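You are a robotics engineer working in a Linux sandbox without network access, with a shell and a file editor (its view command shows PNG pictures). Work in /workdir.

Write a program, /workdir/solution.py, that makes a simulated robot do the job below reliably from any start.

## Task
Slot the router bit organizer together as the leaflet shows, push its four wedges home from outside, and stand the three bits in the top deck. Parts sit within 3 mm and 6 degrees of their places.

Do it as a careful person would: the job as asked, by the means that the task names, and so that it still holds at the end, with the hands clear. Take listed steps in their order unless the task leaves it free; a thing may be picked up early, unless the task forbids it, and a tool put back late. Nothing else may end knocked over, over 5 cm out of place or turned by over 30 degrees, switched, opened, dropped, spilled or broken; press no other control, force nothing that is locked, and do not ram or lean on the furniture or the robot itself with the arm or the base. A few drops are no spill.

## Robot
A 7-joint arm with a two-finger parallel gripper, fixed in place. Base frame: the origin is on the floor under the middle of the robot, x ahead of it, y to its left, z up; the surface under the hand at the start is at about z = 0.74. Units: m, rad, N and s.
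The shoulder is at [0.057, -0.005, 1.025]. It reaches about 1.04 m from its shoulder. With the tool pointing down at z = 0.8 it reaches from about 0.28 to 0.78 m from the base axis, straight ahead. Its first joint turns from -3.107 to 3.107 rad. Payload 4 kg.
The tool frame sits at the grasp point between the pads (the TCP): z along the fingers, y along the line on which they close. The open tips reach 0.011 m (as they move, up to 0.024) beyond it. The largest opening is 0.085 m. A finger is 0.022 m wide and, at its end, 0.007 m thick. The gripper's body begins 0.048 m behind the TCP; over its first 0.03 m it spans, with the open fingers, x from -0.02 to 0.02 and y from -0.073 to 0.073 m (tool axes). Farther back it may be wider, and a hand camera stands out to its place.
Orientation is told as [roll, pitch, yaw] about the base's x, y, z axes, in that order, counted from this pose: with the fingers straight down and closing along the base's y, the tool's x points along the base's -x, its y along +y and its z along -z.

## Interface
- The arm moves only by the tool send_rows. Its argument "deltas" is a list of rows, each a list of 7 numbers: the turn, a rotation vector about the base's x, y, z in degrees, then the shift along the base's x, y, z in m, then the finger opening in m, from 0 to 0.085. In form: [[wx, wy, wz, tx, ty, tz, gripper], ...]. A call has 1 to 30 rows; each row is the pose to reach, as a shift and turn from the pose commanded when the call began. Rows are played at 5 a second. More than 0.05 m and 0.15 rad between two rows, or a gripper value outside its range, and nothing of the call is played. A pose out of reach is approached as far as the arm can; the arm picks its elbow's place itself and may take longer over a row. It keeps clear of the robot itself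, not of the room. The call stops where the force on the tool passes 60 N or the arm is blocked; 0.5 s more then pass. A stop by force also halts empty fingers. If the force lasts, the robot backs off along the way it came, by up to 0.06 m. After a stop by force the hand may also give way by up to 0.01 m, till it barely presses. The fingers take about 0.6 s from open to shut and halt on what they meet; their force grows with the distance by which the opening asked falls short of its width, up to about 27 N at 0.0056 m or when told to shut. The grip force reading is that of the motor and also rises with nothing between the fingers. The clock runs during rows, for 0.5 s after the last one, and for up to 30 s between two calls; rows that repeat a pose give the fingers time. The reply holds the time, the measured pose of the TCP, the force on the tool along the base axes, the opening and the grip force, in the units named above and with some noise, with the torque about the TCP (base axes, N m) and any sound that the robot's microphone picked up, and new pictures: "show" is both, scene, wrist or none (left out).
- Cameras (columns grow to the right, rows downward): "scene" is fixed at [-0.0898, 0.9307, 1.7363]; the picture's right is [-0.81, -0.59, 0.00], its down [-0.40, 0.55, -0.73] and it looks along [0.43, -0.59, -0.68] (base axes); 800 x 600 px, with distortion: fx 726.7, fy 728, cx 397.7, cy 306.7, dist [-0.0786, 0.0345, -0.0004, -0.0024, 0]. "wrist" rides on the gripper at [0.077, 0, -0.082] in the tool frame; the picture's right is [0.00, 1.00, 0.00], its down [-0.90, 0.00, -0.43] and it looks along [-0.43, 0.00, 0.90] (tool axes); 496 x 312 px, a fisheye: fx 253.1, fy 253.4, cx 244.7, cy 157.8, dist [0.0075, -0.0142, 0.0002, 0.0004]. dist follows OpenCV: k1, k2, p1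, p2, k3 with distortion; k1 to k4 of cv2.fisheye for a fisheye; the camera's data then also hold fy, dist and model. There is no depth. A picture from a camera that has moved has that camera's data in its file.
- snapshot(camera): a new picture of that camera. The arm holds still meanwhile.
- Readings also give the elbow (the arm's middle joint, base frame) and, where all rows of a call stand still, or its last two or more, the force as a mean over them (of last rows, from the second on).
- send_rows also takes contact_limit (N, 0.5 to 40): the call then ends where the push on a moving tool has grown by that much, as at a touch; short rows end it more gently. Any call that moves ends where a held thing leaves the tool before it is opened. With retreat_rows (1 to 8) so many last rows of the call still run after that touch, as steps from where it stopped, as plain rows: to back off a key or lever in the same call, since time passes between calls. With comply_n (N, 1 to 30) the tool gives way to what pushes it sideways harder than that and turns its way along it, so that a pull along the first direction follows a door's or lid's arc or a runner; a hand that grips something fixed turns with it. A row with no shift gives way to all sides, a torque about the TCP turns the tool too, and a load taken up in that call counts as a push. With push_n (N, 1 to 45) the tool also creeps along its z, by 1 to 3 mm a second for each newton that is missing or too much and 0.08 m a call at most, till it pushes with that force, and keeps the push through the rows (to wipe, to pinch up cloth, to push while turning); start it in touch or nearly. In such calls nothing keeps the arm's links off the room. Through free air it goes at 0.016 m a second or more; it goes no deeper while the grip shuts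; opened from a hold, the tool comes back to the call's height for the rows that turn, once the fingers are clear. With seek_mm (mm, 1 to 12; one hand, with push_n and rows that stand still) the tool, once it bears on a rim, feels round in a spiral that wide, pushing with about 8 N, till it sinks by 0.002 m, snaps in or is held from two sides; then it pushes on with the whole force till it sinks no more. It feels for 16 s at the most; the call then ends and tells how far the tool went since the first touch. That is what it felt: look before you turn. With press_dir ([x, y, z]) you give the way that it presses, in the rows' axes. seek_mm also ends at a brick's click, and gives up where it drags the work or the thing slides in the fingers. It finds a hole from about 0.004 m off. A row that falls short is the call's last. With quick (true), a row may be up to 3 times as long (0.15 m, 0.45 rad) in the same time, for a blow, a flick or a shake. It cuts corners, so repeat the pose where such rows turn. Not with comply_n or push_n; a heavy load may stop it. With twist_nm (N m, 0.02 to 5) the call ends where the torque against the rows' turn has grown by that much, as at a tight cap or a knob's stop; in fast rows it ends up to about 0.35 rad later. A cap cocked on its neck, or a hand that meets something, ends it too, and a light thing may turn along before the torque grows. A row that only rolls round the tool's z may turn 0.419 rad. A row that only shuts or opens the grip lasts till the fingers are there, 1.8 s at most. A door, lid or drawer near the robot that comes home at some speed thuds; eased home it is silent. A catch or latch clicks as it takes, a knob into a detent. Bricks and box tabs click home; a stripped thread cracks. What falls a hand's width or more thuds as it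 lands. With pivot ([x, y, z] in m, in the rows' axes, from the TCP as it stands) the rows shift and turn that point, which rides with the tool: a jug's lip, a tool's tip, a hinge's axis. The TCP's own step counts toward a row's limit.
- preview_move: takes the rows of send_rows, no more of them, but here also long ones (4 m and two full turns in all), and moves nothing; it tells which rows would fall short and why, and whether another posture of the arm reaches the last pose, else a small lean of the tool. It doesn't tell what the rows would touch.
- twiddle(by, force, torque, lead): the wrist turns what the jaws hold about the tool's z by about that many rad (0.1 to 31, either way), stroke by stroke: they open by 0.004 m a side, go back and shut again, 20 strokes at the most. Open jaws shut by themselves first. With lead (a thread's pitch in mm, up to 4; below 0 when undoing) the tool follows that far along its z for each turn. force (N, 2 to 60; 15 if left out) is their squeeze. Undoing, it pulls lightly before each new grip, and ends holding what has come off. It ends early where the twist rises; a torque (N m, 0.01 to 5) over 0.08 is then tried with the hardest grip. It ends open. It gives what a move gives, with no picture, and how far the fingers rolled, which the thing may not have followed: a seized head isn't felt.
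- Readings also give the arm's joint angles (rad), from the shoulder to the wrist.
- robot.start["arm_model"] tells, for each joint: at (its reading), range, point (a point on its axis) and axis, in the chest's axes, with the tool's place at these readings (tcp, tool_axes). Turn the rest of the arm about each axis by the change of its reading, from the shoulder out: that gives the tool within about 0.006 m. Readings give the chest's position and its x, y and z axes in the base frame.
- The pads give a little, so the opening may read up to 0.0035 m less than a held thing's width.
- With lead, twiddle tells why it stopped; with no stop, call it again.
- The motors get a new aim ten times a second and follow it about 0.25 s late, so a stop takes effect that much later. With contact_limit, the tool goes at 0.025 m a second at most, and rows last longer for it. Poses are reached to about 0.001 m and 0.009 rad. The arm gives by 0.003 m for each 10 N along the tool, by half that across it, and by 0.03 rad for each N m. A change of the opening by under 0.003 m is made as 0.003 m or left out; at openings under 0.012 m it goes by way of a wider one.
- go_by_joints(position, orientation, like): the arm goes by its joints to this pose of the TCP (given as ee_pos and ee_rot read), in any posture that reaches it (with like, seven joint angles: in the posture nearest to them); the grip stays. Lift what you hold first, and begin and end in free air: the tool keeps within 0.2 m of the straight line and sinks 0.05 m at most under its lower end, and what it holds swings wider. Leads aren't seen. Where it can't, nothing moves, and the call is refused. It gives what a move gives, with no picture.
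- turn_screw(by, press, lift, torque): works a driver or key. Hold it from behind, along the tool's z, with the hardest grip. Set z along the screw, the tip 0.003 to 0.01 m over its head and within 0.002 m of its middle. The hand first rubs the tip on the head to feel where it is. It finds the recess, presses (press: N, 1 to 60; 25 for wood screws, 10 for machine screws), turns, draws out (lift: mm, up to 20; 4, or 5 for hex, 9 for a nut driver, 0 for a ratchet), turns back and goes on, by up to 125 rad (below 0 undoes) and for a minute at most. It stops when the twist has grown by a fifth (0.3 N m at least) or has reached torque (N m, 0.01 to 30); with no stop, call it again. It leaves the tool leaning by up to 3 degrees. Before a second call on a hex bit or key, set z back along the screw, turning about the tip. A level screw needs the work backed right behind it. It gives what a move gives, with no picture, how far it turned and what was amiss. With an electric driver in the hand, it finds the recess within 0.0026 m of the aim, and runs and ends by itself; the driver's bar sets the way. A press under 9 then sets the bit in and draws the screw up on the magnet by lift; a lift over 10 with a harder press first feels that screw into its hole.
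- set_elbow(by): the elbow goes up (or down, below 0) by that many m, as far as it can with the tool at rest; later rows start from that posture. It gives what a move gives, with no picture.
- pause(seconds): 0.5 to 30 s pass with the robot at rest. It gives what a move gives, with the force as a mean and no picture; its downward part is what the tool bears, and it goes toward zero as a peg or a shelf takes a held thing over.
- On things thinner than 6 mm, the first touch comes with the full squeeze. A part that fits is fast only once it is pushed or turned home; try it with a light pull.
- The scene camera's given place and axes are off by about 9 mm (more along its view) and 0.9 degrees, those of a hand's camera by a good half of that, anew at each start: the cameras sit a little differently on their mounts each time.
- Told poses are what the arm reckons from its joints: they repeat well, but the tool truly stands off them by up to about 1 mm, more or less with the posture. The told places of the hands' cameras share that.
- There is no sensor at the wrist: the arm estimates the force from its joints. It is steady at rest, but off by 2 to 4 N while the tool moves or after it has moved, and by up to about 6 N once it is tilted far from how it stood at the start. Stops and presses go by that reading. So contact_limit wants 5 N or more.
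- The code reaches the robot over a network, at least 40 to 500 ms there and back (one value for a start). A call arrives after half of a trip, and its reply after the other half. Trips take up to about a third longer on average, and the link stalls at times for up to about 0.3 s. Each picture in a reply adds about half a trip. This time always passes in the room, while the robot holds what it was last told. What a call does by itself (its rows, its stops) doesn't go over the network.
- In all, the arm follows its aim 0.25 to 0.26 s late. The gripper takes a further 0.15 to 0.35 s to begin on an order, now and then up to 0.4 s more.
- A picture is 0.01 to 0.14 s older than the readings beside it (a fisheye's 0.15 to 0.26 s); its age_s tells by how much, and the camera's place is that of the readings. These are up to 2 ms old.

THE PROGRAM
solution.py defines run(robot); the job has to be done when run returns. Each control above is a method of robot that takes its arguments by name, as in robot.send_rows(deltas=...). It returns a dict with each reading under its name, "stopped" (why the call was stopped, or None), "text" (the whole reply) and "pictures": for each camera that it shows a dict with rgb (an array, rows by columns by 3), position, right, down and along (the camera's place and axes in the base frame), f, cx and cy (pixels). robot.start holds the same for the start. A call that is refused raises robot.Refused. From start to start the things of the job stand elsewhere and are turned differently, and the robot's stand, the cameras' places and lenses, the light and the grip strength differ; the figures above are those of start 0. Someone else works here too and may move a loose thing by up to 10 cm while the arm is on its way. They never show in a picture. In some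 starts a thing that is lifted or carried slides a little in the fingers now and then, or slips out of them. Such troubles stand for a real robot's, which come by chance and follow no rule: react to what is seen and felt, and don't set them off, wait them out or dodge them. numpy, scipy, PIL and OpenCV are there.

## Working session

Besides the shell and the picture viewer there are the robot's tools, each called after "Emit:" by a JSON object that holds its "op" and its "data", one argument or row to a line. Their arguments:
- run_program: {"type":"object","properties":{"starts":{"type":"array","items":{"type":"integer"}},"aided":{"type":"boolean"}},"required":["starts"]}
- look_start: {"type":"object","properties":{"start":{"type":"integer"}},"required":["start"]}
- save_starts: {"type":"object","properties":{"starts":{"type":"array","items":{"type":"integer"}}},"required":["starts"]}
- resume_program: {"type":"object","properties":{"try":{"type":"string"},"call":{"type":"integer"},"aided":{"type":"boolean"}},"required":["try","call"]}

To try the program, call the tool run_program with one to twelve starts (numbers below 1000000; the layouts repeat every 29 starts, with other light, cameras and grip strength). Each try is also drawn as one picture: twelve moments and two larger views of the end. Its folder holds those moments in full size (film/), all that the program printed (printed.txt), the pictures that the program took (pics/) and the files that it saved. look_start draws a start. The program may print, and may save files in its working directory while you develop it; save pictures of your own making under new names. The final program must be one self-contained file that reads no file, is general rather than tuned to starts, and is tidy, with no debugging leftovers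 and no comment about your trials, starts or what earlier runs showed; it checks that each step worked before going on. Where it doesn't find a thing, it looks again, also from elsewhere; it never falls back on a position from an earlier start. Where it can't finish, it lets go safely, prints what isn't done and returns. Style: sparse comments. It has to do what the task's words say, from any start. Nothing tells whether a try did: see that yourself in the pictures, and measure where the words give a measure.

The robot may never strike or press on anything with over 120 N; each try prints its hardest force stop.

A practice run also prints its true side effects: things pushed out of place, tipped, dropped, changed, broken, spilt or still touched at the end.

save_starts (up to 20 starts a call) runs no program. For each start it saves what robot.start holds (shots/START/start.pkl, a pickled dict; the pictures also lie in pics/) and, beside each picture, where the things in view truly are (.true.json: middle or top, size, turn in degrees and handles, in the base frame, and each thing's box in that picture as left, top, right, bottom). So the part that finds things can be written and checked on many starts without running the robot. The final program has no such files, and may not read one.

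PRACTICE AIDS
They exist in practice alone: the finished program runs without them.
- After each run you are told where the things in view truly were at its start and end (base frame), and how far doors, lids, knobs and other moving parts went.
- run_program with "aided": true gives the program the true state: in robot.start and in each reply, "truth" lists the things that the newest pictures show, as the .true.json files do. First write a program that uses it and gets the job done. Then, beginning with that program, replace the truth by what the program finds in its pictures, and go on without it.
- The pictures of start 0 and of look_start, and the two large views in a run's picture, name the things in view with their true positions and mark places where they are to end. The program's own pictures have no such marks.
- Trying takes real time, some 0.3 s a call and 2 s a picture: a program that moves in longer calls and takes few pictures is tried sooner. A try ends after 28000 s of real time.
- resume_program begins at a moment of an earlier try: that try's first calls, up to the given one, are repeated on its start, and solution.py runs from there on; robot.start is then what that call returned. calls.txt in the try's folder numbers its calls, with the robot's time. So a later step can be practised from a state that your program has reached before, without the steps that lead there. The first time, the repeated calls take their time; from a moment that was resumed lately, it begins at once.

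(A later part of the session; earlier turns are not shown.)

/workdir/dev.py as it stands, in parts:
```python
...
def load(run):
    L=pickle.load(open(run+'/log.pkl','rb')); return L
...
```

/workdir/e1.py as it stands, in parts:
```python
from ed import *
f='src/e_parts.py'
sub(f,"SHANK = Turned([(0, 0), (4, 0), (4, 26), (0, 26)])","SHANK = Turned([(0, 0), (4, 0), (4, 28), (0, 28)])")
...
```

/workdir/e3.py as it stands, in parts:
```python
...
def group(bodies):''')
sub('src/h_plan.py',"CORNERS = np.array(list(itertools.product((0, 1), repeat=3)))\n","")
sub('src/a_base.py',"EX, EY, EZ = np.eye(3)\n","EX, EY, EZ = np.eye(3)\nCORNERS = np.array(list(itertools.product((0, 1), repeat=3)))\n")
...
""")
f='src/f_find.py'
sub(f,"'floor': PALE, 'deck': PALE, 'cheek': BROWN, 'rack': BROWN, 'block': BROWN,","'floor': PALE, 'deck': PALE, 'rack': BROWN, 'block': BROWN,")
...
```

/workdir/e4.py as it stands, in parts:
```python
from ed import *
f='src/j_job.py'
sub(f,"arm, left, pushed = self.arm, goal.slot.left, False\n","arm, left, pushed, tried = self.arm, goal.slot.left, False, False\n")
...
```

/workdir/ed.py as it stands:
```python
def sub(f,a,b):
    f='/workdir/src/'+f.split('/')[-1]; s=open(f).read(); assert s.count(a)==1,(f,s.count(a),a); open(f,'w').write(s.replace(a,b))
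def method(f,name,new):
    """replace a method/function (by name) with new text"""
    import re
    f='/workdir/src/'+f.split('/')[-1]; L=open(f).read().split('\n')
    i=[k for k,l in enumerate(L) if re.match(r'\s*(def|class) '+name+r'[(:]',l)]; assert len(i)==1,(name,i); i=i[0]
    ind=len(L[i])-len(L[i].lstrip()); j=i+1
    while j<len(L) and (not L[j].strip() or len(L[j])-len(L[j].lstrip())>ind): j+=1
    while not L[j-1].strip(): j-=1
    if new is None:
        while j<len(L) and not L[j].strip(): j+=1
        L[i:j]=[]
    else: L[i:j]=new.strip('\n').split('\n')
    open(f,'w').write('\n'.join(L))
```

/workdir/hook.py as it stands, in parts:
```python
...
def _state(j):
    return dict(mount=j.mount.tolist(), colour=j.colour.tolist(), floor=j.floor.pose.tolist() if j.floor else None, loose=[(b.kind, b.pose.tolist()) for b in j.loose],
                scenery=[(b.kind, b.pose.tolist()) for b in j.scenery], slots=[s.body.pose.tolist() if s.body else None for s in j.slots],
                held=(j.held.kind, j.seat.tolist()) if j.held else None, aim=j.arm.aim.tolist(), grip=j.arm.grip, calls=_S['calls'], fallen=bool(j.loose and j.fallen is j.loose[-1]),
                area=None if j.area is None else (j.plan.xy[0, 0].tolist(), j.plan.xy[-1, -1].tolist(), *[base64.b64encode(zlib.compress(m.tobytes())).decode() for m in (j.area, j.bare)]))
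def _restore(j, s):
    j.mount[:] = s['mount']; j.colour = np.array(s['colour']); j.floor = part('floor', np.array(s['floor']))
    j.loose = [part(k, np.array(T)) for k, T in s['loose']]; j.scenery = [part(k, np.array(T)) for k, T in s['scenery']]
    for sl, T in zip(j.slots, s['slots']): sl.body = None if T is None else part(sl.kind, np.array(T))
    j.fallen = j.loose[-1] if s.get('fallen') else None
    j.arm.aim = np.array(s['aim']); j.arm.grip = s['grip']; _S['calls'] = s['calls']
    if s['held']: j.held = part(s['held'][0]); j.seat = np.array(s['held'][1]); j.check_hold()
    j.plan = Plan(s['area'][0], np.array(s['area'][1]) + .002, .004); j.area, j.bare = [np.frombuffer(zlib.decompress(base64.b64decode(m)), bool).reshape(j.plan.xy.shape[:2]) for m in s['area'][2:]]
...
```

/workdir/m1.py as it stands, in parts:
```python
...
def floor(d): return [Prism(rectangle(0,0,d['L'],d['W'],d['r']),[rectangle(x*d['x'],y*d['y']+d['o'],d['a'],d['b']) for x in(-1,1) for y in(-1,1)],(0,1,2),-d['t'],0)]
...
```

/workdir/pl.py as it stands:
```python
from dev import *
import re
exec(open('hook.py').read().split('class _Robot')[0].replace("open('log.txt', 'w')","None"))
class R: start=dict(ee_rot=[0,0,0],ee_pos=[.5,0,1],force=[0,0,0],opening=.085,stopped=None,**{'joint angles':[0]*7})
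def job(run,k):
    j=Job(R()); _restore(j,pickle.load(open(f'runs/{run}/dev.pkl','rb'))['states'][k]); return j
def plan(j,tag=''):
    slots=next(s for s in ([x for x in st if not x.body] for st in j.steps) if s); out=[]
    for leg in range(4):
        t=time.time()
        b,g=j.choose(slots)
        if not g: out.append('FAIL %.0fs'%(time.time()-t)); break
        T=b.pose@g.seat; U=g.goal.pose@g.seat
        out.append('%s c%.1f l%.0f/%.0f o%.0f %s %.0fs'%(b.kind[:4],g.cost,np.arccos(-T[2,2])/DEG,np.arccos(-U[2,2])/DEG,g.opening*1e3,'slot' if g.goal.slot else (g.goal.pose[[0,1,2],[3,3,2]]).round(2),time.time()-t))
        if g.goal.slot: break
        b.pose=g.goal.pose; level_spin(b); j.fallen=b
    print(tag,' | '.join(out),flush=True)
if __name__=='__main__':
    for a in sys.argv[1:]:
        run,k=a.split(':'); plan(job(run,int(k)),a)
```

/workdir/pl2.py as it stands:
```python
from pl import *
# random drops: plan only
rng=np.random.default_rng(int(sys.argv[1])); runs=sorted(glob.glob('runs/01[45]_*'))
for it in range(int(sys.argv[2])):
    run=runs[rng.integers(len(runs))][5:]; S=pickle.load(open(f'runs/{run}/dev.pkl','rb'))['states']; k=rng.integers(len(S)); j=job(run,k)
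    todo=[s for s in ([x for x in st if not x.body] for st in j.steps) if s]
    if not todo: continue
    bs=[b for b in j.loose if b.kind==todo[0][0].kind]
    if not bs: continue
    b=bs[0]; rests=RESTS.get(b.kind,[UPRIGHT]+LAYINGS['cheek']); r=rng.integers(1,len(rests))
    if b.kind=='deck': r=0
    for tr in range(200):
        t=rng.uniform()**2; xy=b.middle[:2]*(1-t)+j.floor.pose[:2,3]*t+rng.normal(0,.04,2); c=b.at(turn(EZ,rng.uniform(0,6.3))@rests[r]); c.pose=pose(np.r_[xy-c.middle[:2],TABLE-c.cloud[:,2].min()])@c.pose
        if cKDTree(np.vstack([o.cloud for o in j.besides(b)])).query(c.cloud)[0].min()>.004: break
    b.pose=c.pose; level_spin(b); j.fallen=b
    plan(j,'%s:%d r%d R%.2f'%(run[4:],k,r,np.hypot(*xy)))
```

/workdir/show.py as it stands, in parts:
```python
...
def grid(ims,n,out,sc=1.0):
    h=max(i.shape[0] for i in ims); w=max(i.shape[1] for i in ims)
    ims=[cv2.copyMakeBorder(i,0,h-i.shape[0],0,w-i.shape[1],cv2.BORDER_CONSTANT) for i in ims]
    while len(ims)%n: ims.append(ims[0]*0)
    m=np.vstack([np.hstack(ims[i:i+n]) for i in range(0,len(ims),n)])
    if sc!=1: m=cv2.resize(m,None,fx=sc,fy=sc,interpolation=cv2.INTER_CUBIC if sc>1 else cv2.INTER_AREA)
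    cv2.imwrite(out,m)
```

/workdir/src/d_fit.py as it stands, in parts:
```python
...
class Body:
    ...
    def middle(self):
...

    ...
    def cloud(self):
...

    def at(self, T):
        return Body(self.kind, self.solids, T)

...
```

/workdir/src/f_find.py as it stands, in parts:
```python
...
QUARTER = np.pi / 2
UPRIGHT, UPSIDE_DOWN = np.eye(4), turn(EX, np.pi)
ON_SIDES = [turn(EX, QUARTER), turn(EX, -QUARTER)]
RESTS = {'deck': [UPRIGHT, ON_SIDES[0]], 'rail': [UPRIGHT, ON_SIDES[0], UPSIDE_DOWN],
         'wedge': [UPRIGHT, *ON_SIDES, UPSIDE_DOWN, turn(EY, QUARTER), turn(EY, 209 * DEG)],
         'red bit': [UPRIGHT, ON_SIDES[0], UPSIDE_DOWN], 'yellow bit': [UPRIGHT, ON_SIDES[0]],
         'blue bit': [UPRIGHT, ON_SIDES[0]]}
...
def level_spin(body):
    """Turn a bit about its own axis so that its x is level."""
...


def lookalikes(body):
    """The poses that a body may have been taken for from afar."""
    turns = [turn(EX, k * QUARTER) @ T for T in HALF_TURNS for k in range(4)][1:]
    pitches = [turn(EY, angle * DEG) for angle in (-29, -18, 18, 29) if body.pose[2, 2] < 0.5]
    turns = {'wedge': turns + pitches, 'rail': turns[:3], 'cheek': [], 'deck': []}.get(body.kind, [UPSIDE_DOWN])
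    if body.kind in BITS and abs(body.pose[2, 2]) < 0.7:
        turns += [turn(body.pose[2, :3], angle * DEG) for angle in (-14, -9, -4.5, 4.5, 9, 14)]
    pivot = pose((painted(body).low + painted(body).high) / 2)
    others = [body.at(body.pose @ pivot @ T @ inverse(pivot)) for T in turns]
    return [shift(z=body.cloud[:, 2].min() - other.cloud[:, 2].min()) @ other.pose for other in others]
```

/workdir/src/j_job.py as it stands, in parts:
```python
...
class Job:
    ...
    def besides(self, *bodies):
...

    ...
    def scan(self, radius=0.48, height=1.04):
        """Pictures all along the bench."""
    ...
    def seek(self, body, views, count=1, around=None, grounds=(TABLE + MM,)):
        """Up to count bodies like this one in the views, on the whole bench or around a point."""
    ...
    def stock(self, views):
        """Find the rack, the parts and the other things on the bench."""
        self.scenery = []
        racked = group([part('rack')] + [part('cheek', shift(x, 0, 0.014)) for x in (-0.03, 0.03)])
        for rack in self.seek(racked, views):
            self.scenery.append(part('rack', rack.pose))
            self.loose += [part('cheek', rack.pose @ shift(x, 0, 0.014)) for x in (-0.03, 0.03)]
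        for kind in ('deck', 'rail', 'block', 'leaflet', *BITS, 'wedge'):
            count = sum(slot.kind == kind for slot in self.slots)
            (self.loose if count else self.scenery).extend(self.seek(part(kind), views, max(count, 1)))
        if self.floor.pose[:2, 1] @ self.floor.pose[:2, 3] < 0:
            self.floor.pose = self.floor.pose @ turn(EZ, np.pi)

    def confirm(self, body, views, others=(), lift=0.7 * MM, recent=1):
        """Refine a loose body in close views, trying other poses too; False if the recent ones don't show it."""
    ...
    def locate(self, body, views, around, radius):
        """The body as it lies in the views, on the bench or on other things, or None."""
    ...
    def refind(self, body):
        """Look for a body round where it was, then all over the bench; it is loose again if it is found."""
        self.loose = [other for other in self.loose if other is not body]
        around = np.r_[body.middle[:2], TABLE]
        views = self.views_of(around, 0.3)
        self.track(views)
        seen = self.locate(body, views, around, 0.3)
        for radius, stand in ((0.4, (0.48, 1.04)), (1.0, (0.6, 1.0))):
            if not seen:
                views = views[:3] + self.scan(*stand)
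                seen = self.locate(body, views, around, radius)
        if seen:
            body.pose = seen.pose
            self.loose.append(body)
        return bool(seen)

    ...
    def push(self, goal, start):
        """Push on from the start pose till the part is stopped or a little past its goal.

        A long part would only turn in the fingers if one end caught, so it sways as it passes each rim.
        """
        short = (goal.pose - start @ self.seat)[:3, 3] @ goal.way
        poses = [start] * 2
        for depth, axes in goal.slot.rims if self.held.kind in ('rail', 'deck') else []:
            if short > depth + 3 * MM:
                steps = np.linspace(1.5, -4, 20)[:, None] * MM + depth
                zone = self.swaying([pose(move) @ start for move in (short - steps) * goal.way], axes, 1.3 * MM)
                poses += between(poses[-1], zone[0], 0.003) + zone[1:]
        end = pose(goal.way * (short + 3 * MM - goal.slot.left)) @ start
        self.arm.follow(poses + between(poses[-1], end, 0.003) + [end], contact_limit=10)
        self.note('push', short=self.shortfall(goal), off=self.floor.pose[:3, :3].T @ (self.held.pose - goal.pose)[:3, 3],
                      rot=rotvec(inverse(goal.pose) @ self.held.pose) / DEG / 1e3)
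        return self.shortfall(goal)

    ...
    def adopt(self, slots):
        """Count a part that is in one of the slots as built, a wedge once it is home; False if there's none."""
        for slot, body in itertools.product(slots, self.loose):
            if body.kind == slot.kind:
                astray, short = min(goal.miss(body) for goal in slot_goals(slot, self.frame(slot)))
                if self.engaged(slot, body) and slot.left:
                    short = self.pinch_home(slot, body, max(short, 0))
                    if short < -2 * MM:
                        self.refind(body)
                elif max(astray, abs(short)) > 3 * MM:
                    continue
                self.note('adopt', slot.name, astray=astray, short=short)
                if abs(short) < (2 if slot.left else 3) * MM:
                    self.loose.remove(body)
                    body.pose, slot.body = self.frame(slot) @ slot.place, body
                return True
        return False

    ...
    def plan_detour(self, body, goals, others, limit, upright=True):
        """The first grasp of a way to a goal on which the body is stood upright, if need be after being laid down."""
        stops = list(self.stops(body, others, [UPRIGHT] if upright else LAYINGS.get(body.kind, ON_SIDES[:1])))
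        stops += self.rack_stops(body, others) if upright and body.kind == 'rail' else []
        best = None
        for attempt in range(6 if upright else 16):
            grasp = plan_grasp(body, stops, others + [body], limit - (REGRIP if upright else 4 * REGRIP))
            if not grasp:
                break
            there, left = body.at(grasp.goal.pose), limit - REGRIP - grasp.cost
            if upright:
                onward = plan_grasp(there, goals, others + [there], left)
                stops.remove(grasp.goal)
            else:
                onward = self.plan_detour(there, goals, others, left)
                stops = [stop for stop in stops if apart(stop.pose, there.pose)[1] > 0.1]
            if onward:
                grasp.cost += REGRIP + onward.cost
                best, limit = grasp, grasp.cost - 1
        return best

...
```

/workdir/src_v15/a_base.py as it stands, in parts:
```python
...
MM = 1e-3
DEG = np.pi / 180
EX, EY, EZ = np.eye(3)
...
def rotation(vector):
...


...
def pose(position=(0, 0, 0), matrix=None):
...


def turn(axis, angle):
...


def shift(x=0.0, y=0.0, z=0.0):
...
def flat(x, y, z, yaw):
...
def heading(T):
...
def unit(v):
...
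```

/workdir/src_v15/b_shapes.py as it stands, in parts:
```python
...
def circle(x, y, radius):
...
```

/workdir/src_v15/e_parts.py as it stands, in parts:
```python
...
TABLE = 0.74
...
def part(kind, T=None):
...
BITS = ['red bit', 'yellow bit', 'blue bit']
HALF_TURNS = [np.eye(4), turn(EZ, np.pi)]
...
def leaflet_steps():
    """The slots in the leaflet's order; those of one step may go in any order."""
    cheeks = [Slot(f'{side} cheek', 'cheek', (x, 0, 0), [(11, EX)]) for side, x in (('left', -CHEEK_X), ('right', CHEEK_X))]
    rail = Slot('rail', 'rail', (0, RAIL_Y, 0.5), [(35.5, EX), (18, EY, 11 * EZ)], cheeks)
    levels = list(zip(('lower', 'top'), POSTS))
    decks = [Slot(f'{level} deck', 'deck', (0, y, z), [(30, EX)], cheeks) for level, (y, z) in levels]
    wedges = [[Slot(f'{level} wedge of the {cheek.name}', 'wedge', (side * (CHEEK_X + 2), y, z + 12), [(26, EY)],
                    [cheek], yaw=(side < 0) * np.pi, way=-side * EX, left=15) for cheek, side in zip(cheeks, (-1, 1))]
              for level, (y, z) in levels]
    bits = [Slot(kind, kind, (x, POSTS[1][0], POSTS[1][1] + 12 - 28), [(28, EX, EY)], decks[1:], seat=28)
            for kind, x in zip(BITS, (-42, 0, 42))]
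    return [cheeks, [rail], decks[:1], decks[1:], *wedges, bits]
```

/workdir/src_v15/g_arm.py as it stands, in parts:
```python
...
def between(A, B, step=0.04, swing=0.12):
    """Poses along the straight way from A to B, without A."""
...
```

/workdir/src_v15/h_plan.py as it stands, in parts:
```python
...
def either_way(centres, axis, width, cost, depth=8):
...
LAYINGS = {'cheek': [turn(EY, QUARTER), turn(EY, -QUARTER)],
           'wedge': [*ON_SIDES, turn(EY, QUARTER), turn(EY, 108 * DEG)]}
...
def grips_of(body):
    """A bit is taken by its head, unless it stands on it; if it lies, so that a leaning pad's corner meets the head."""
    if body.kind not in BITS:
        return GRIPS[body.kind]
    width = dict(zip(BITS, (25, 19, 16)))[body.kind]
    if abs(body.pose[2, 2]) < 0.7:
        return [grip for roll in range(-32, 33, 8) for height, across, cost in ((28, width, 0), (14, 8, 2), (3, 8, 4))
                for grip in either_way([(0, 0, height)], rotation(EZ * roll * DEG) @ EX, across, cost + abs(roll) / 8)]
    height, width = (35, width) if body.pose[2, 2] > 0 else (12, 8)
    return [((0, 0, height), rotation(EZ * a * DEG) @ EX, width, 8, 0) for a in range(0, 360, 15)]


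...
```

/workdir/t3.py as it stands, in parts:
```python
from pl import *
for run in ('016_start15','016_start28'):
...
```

```bash
cd /workdir && python - <<'EOF'
from ed import *
sub('j_job.py','''        end = pose(goal.way * (short + 3 * MM - goal.slot.left)) @ start
''','''        if self.held.kind == 'red bit' and short > 20 * MM:
            # Its head only just clears a wedge's tip, so its shank is slid down the far side of the hole.
            poses += between(start, pose(goal.way * (short - 16 * MM)) @ start, 0.003)
            start = pose(self.floor.pose[:3, 0] * MM) @ start
            poses += between(poses[-1], pose(goal.way * (short - 10 * MM)) @ start, 0.003)
        end = pose(goal.way * (short + 3 * MM - goal.slot.left)) @ start
''')
sub('e_parts.py',"[(28, EX, EY)], decks[1:]","[(28, EX, EY), (6, EX)], decks[1:]")
sub('j_job.py',"elif max(astray, abs(short)) > 3 * MM:","elif abs(short) > 3 * MM or astray > (5 if body.kind in BITS else 3) * MM:")
EOF
(OMP_NUM_THREADS=1 OPENBLAS_NUM_THREADS=1 python pl2.py 1 40 > o1.txt 2>&1 &  OMP_NUM_THREADS=1 OPENBLAS_NUM_THREADS=1 python pl2.py 2 40 > o2.txt 2>&1; wait); sleep 20; grep FAIL o1.txt o2.txt; wc -l o1.txt o2.txt
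```

```text
o1.txt:start10:23 r1 R0.74 FAIL 4s
o1.txt:start25:5 r2 R0.52 FAIL 1s
o1.txt:start12:19 r4 R0.68 FAIL 1s
o1.txt:start19:10 r0 R0.47 FAIL 2s
o1.txt:start23:18 r5 R0.59 FAIL 1s
o1.txt:start15:9 r0 R0.53 FAIL 2s
o1.txt:start15:9 r0 R0.58 FAIL 2s
o1.txt:start21:26 r1 R0.53 FAIL 5s
o2.txt:start14:30 r5 R0.74 FAIL 1s
o2.txt:start17:21 r5 R0.65 FAIL 1s
o2.txt:start23:2 r1 R0.60 FAIL 2s
o2.txt:start22:4 r2 R0.69 FAIL 1s
  40 o1.txt
  40 o2.txt
  80 total
```

```bash
cd /workdir && cat > pl3.py <<'EOF'
from pl import *
# collect the random cases (same sequence as pl2) whose tags are given
def cases(seed,N):
    rng=np.random.default_rng(seed); runs=sorted(glob.glob('runs/01[45]_*'))
    for it in range(N):
        run=runs[rng.integers(len(runs))][5:]; S=pickle.load(open(f'runs/{run}/dev.pkl','rb'))['states']; k=rng.integers(len(S)); j=job(run,k)
        todo=[s for s in ([x for x in st if not x.body] for st in j.steps) if s]
        if not todo: continue
        bs=[b for b in j.loose if b.kind==todo[0][0].kind]
        if not bs: continue
        b=bs[0]; rests=RESTS.get(b.kind,[UPRIGHT]+LAYINGS['cheek']); r=rng.integers(1,len(rests))
        if b.kind=='deck': r=0
        for tr in range(200):
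            t=rng.uniform()**2; xy=b.middle[:2]*(1-t)+j.floor.pose[:2,3]*t+rng.normal(0,.04,2); c=b.at(turn(EZ,rng.uniform(0,6.3))@rests[r]); c.pose=pose(np.r_[xy-c.middle[:2],TABLE-c.cloud[:,2].min()])@c.pose
            if cKDTree(np.vstack([o.cloud for o in j.besides(b)])).query(c.cloud)[0].min()>.004: break
        b.pose=c.pose; level_spin(b); j.fallen=b
        yield '%s:%d r%d R%.2f'%(run[4:],k,r,np.hypot(*xy)),j,b
def top(j,b,tag,S=300,half=.2):
    im=np.full((S,S,3),255,np.uint8)
    for o in j.bodies:
        c=o.cloud[np.argsort(o.cloud[:,2])]; uv=((c[:,:2]-b.middle[:2])/half*S/2*[1,-1]+S/2).astype(int); ok=((uv>=0)&(uv<S)).all(1)
        for u,z in zip(uv[ok],c[ok,2]): g=int(max(0,220-(z-TABLE)*2000)); cv2.circle(im,tuple(map(int,u)),1,(0,0,255) if o is b else (g,g,g),-1)
    d=-unit(b.middle[:2])*[1,-1]; cv2.arrowedLine(im,(30,S-30),tuple(map(int,np.array([30,S-30])+d*25)),(255,0,0),2)
    cv2.putText(im,b.kind+' '+tag,(3,14),0,.45,(0,120,0),1); return im
if __name__=='__main__':
    bad=[l.split(' FAIL')[0] for f in ('o1.txt','o2.txt') for l in open(f) if 'FAIL' in l]; out=[]; ims=[]
    for seed in (1,2):
        for tag,j,b in cases(seed,40):
            if tag in bad: s=_state(j); s['loose']=[x for x,o in zip(s['loose'],j.loose) if o is not b]+[(b.kind,b.pose.tolist())]; s['fallen']=True; out.append((tag,s)); ims.append(top(j,b,tag))
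    pickle.dump(out,open('fails.pkl','wb')); grid(ims,4,'v/a.jpg')
EOF
sed -i 's/^from pl import \*/from pl import *\nfrom pl import _state,_restore/' pl3.py && python pl3.py
```

```text
(no output)
```

View /workdir/v/a.jpg

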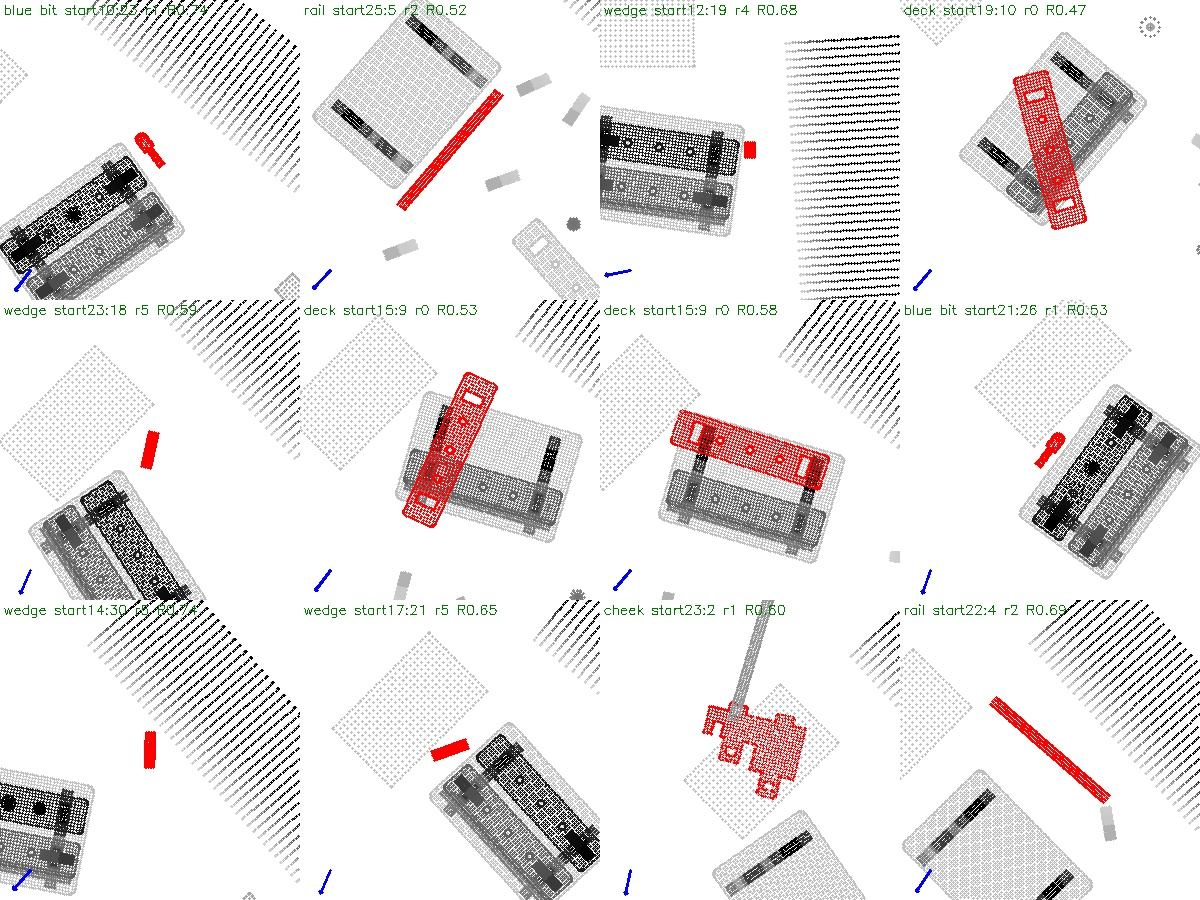

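```bash
cd /workdir && python - <<'EOF'
from ed import *
sub('h_plan.py','''        return [grip for roll in range(-32, 33, 8) for height, across, cost in ((28, width, 0), (14, 8, 2), (3, 8, 4))
                for grip in either_way([(0, 0, height)], rotation(EZ * roll * DEG) @ EX, across, cost + abs(roll) / 8)]
''','''        grips, length = [], body.high[2] / MM
        for roll, (height, across, cost) in itertools.product(range(-32, 33, 8), ((28, width, 0), (14, 8, 2), (3, 8, 4))):
            grips += either_way([(0, 0, height)], rotation(EZ * roll * DEG) @ EX, across, cost + abs(roll) / 8)
        return grips + either_way([(0, 0, length / 2)], EZ, length, 5)
''')
sub('j_job.py','''        stops = list(self.stops(body, others, [UPRIGHT] if upright else LAYINGS.get(body.kind, ON_SIDES[:1])))
''','''        rests = [UPRIGHT] if upright else [*LAYINGS.get(body.kind, ON_SIDES[:1]), pose((0, 0, 0), body.pose[:3, :3])]
        stops = list(self.stops(body, others, rests))
''')
EOF
cat > pl4.py <<'EOF'
from pl import *
from pl import _restore
for i,(tag,s) in enumerate(pickle.load(open('fails.pkl','rb'))):
    if i in (3,5,6,10): continue
    j=Job(R()); _restore(j,s); plan(j,j.fallen.kind+' '+tag)
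EOF
python pl4.py
```

```text
blue bit start10:23 r1 R0.74 FAIL 6s
rail start25:5 r2 R0.52 FAIL 10s
wedge start12:19 r4 R0.68 FAIL 2s
wedge start23:18 r5 R0.59 FAIL 5s
blue bit start21:26 r1 R0.53 blue c17.0 l0/0 o64 [0.53 0.29 0.  ] 31s | blue c9.5 l38/52 o34 [0.55 0.27 1.  ] 1s | blue c0.2 l0/0 o34 slot 1s
wedge start14:30 r5 R0.74 FAIL 5s
wedge start17:21 r5 R0.65 FAIL 2s
rail start22:4 r2 R0.69 FAIL 10s
```

```bash
cd /workdir && python - <<'EOF'
from ed import *
sub('j_job.py','''        for rack in self.seek(racked, views):
            self.scenery.append(part('rack', rack.pose))
            self.loose += [part('cheek', rack.pose @ shift(x, 0, 0.014)) for x in (-0.03, 0.03)]
''','''        for rack in self.seek(racked, views) or self.seek(racked, views + self.scan(0.56, 1.1)):
            T = flat(*rack.pose[:2, 3], TABLE, heading(rack.pose))
            self.scenery.append(part('rack', T))
            self.loose += [part('cheek', T @ shift(x, 0, 0.014)) for x in (-0.03, 0.03)]
''')
sub('j_job.py','''        seen = self.locate(body, views, around, 0.3)
''','''        seen = self.locate(body, views, around, 0.3)
        if not seen and body.kind == 'cheek' and views and self.confirm(body, views, lookalikes(body), recent=len(views)):
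            seen = body
''')
sub('f_find.py','''    turns = [turn(EX, k * QUARTER) @ T for T in HALF_TURNS for k in range(4)][1:]
''','''    turns = [turn(EX, k * QUARTER) @ T for T in HALF_TURNS for k in range(4)][1:]
    jogs = [shift(x * MM, y * MM) for x, y in ((-3, 0), (3, 0), (0, -5), (0, 5))]
''')
sub('f_find.py',"'cheek': [], 'deck': []}","'cheek': jogs, 'deck': []}")
EOF
python build.py hook.py
```

```text
(no output)
```

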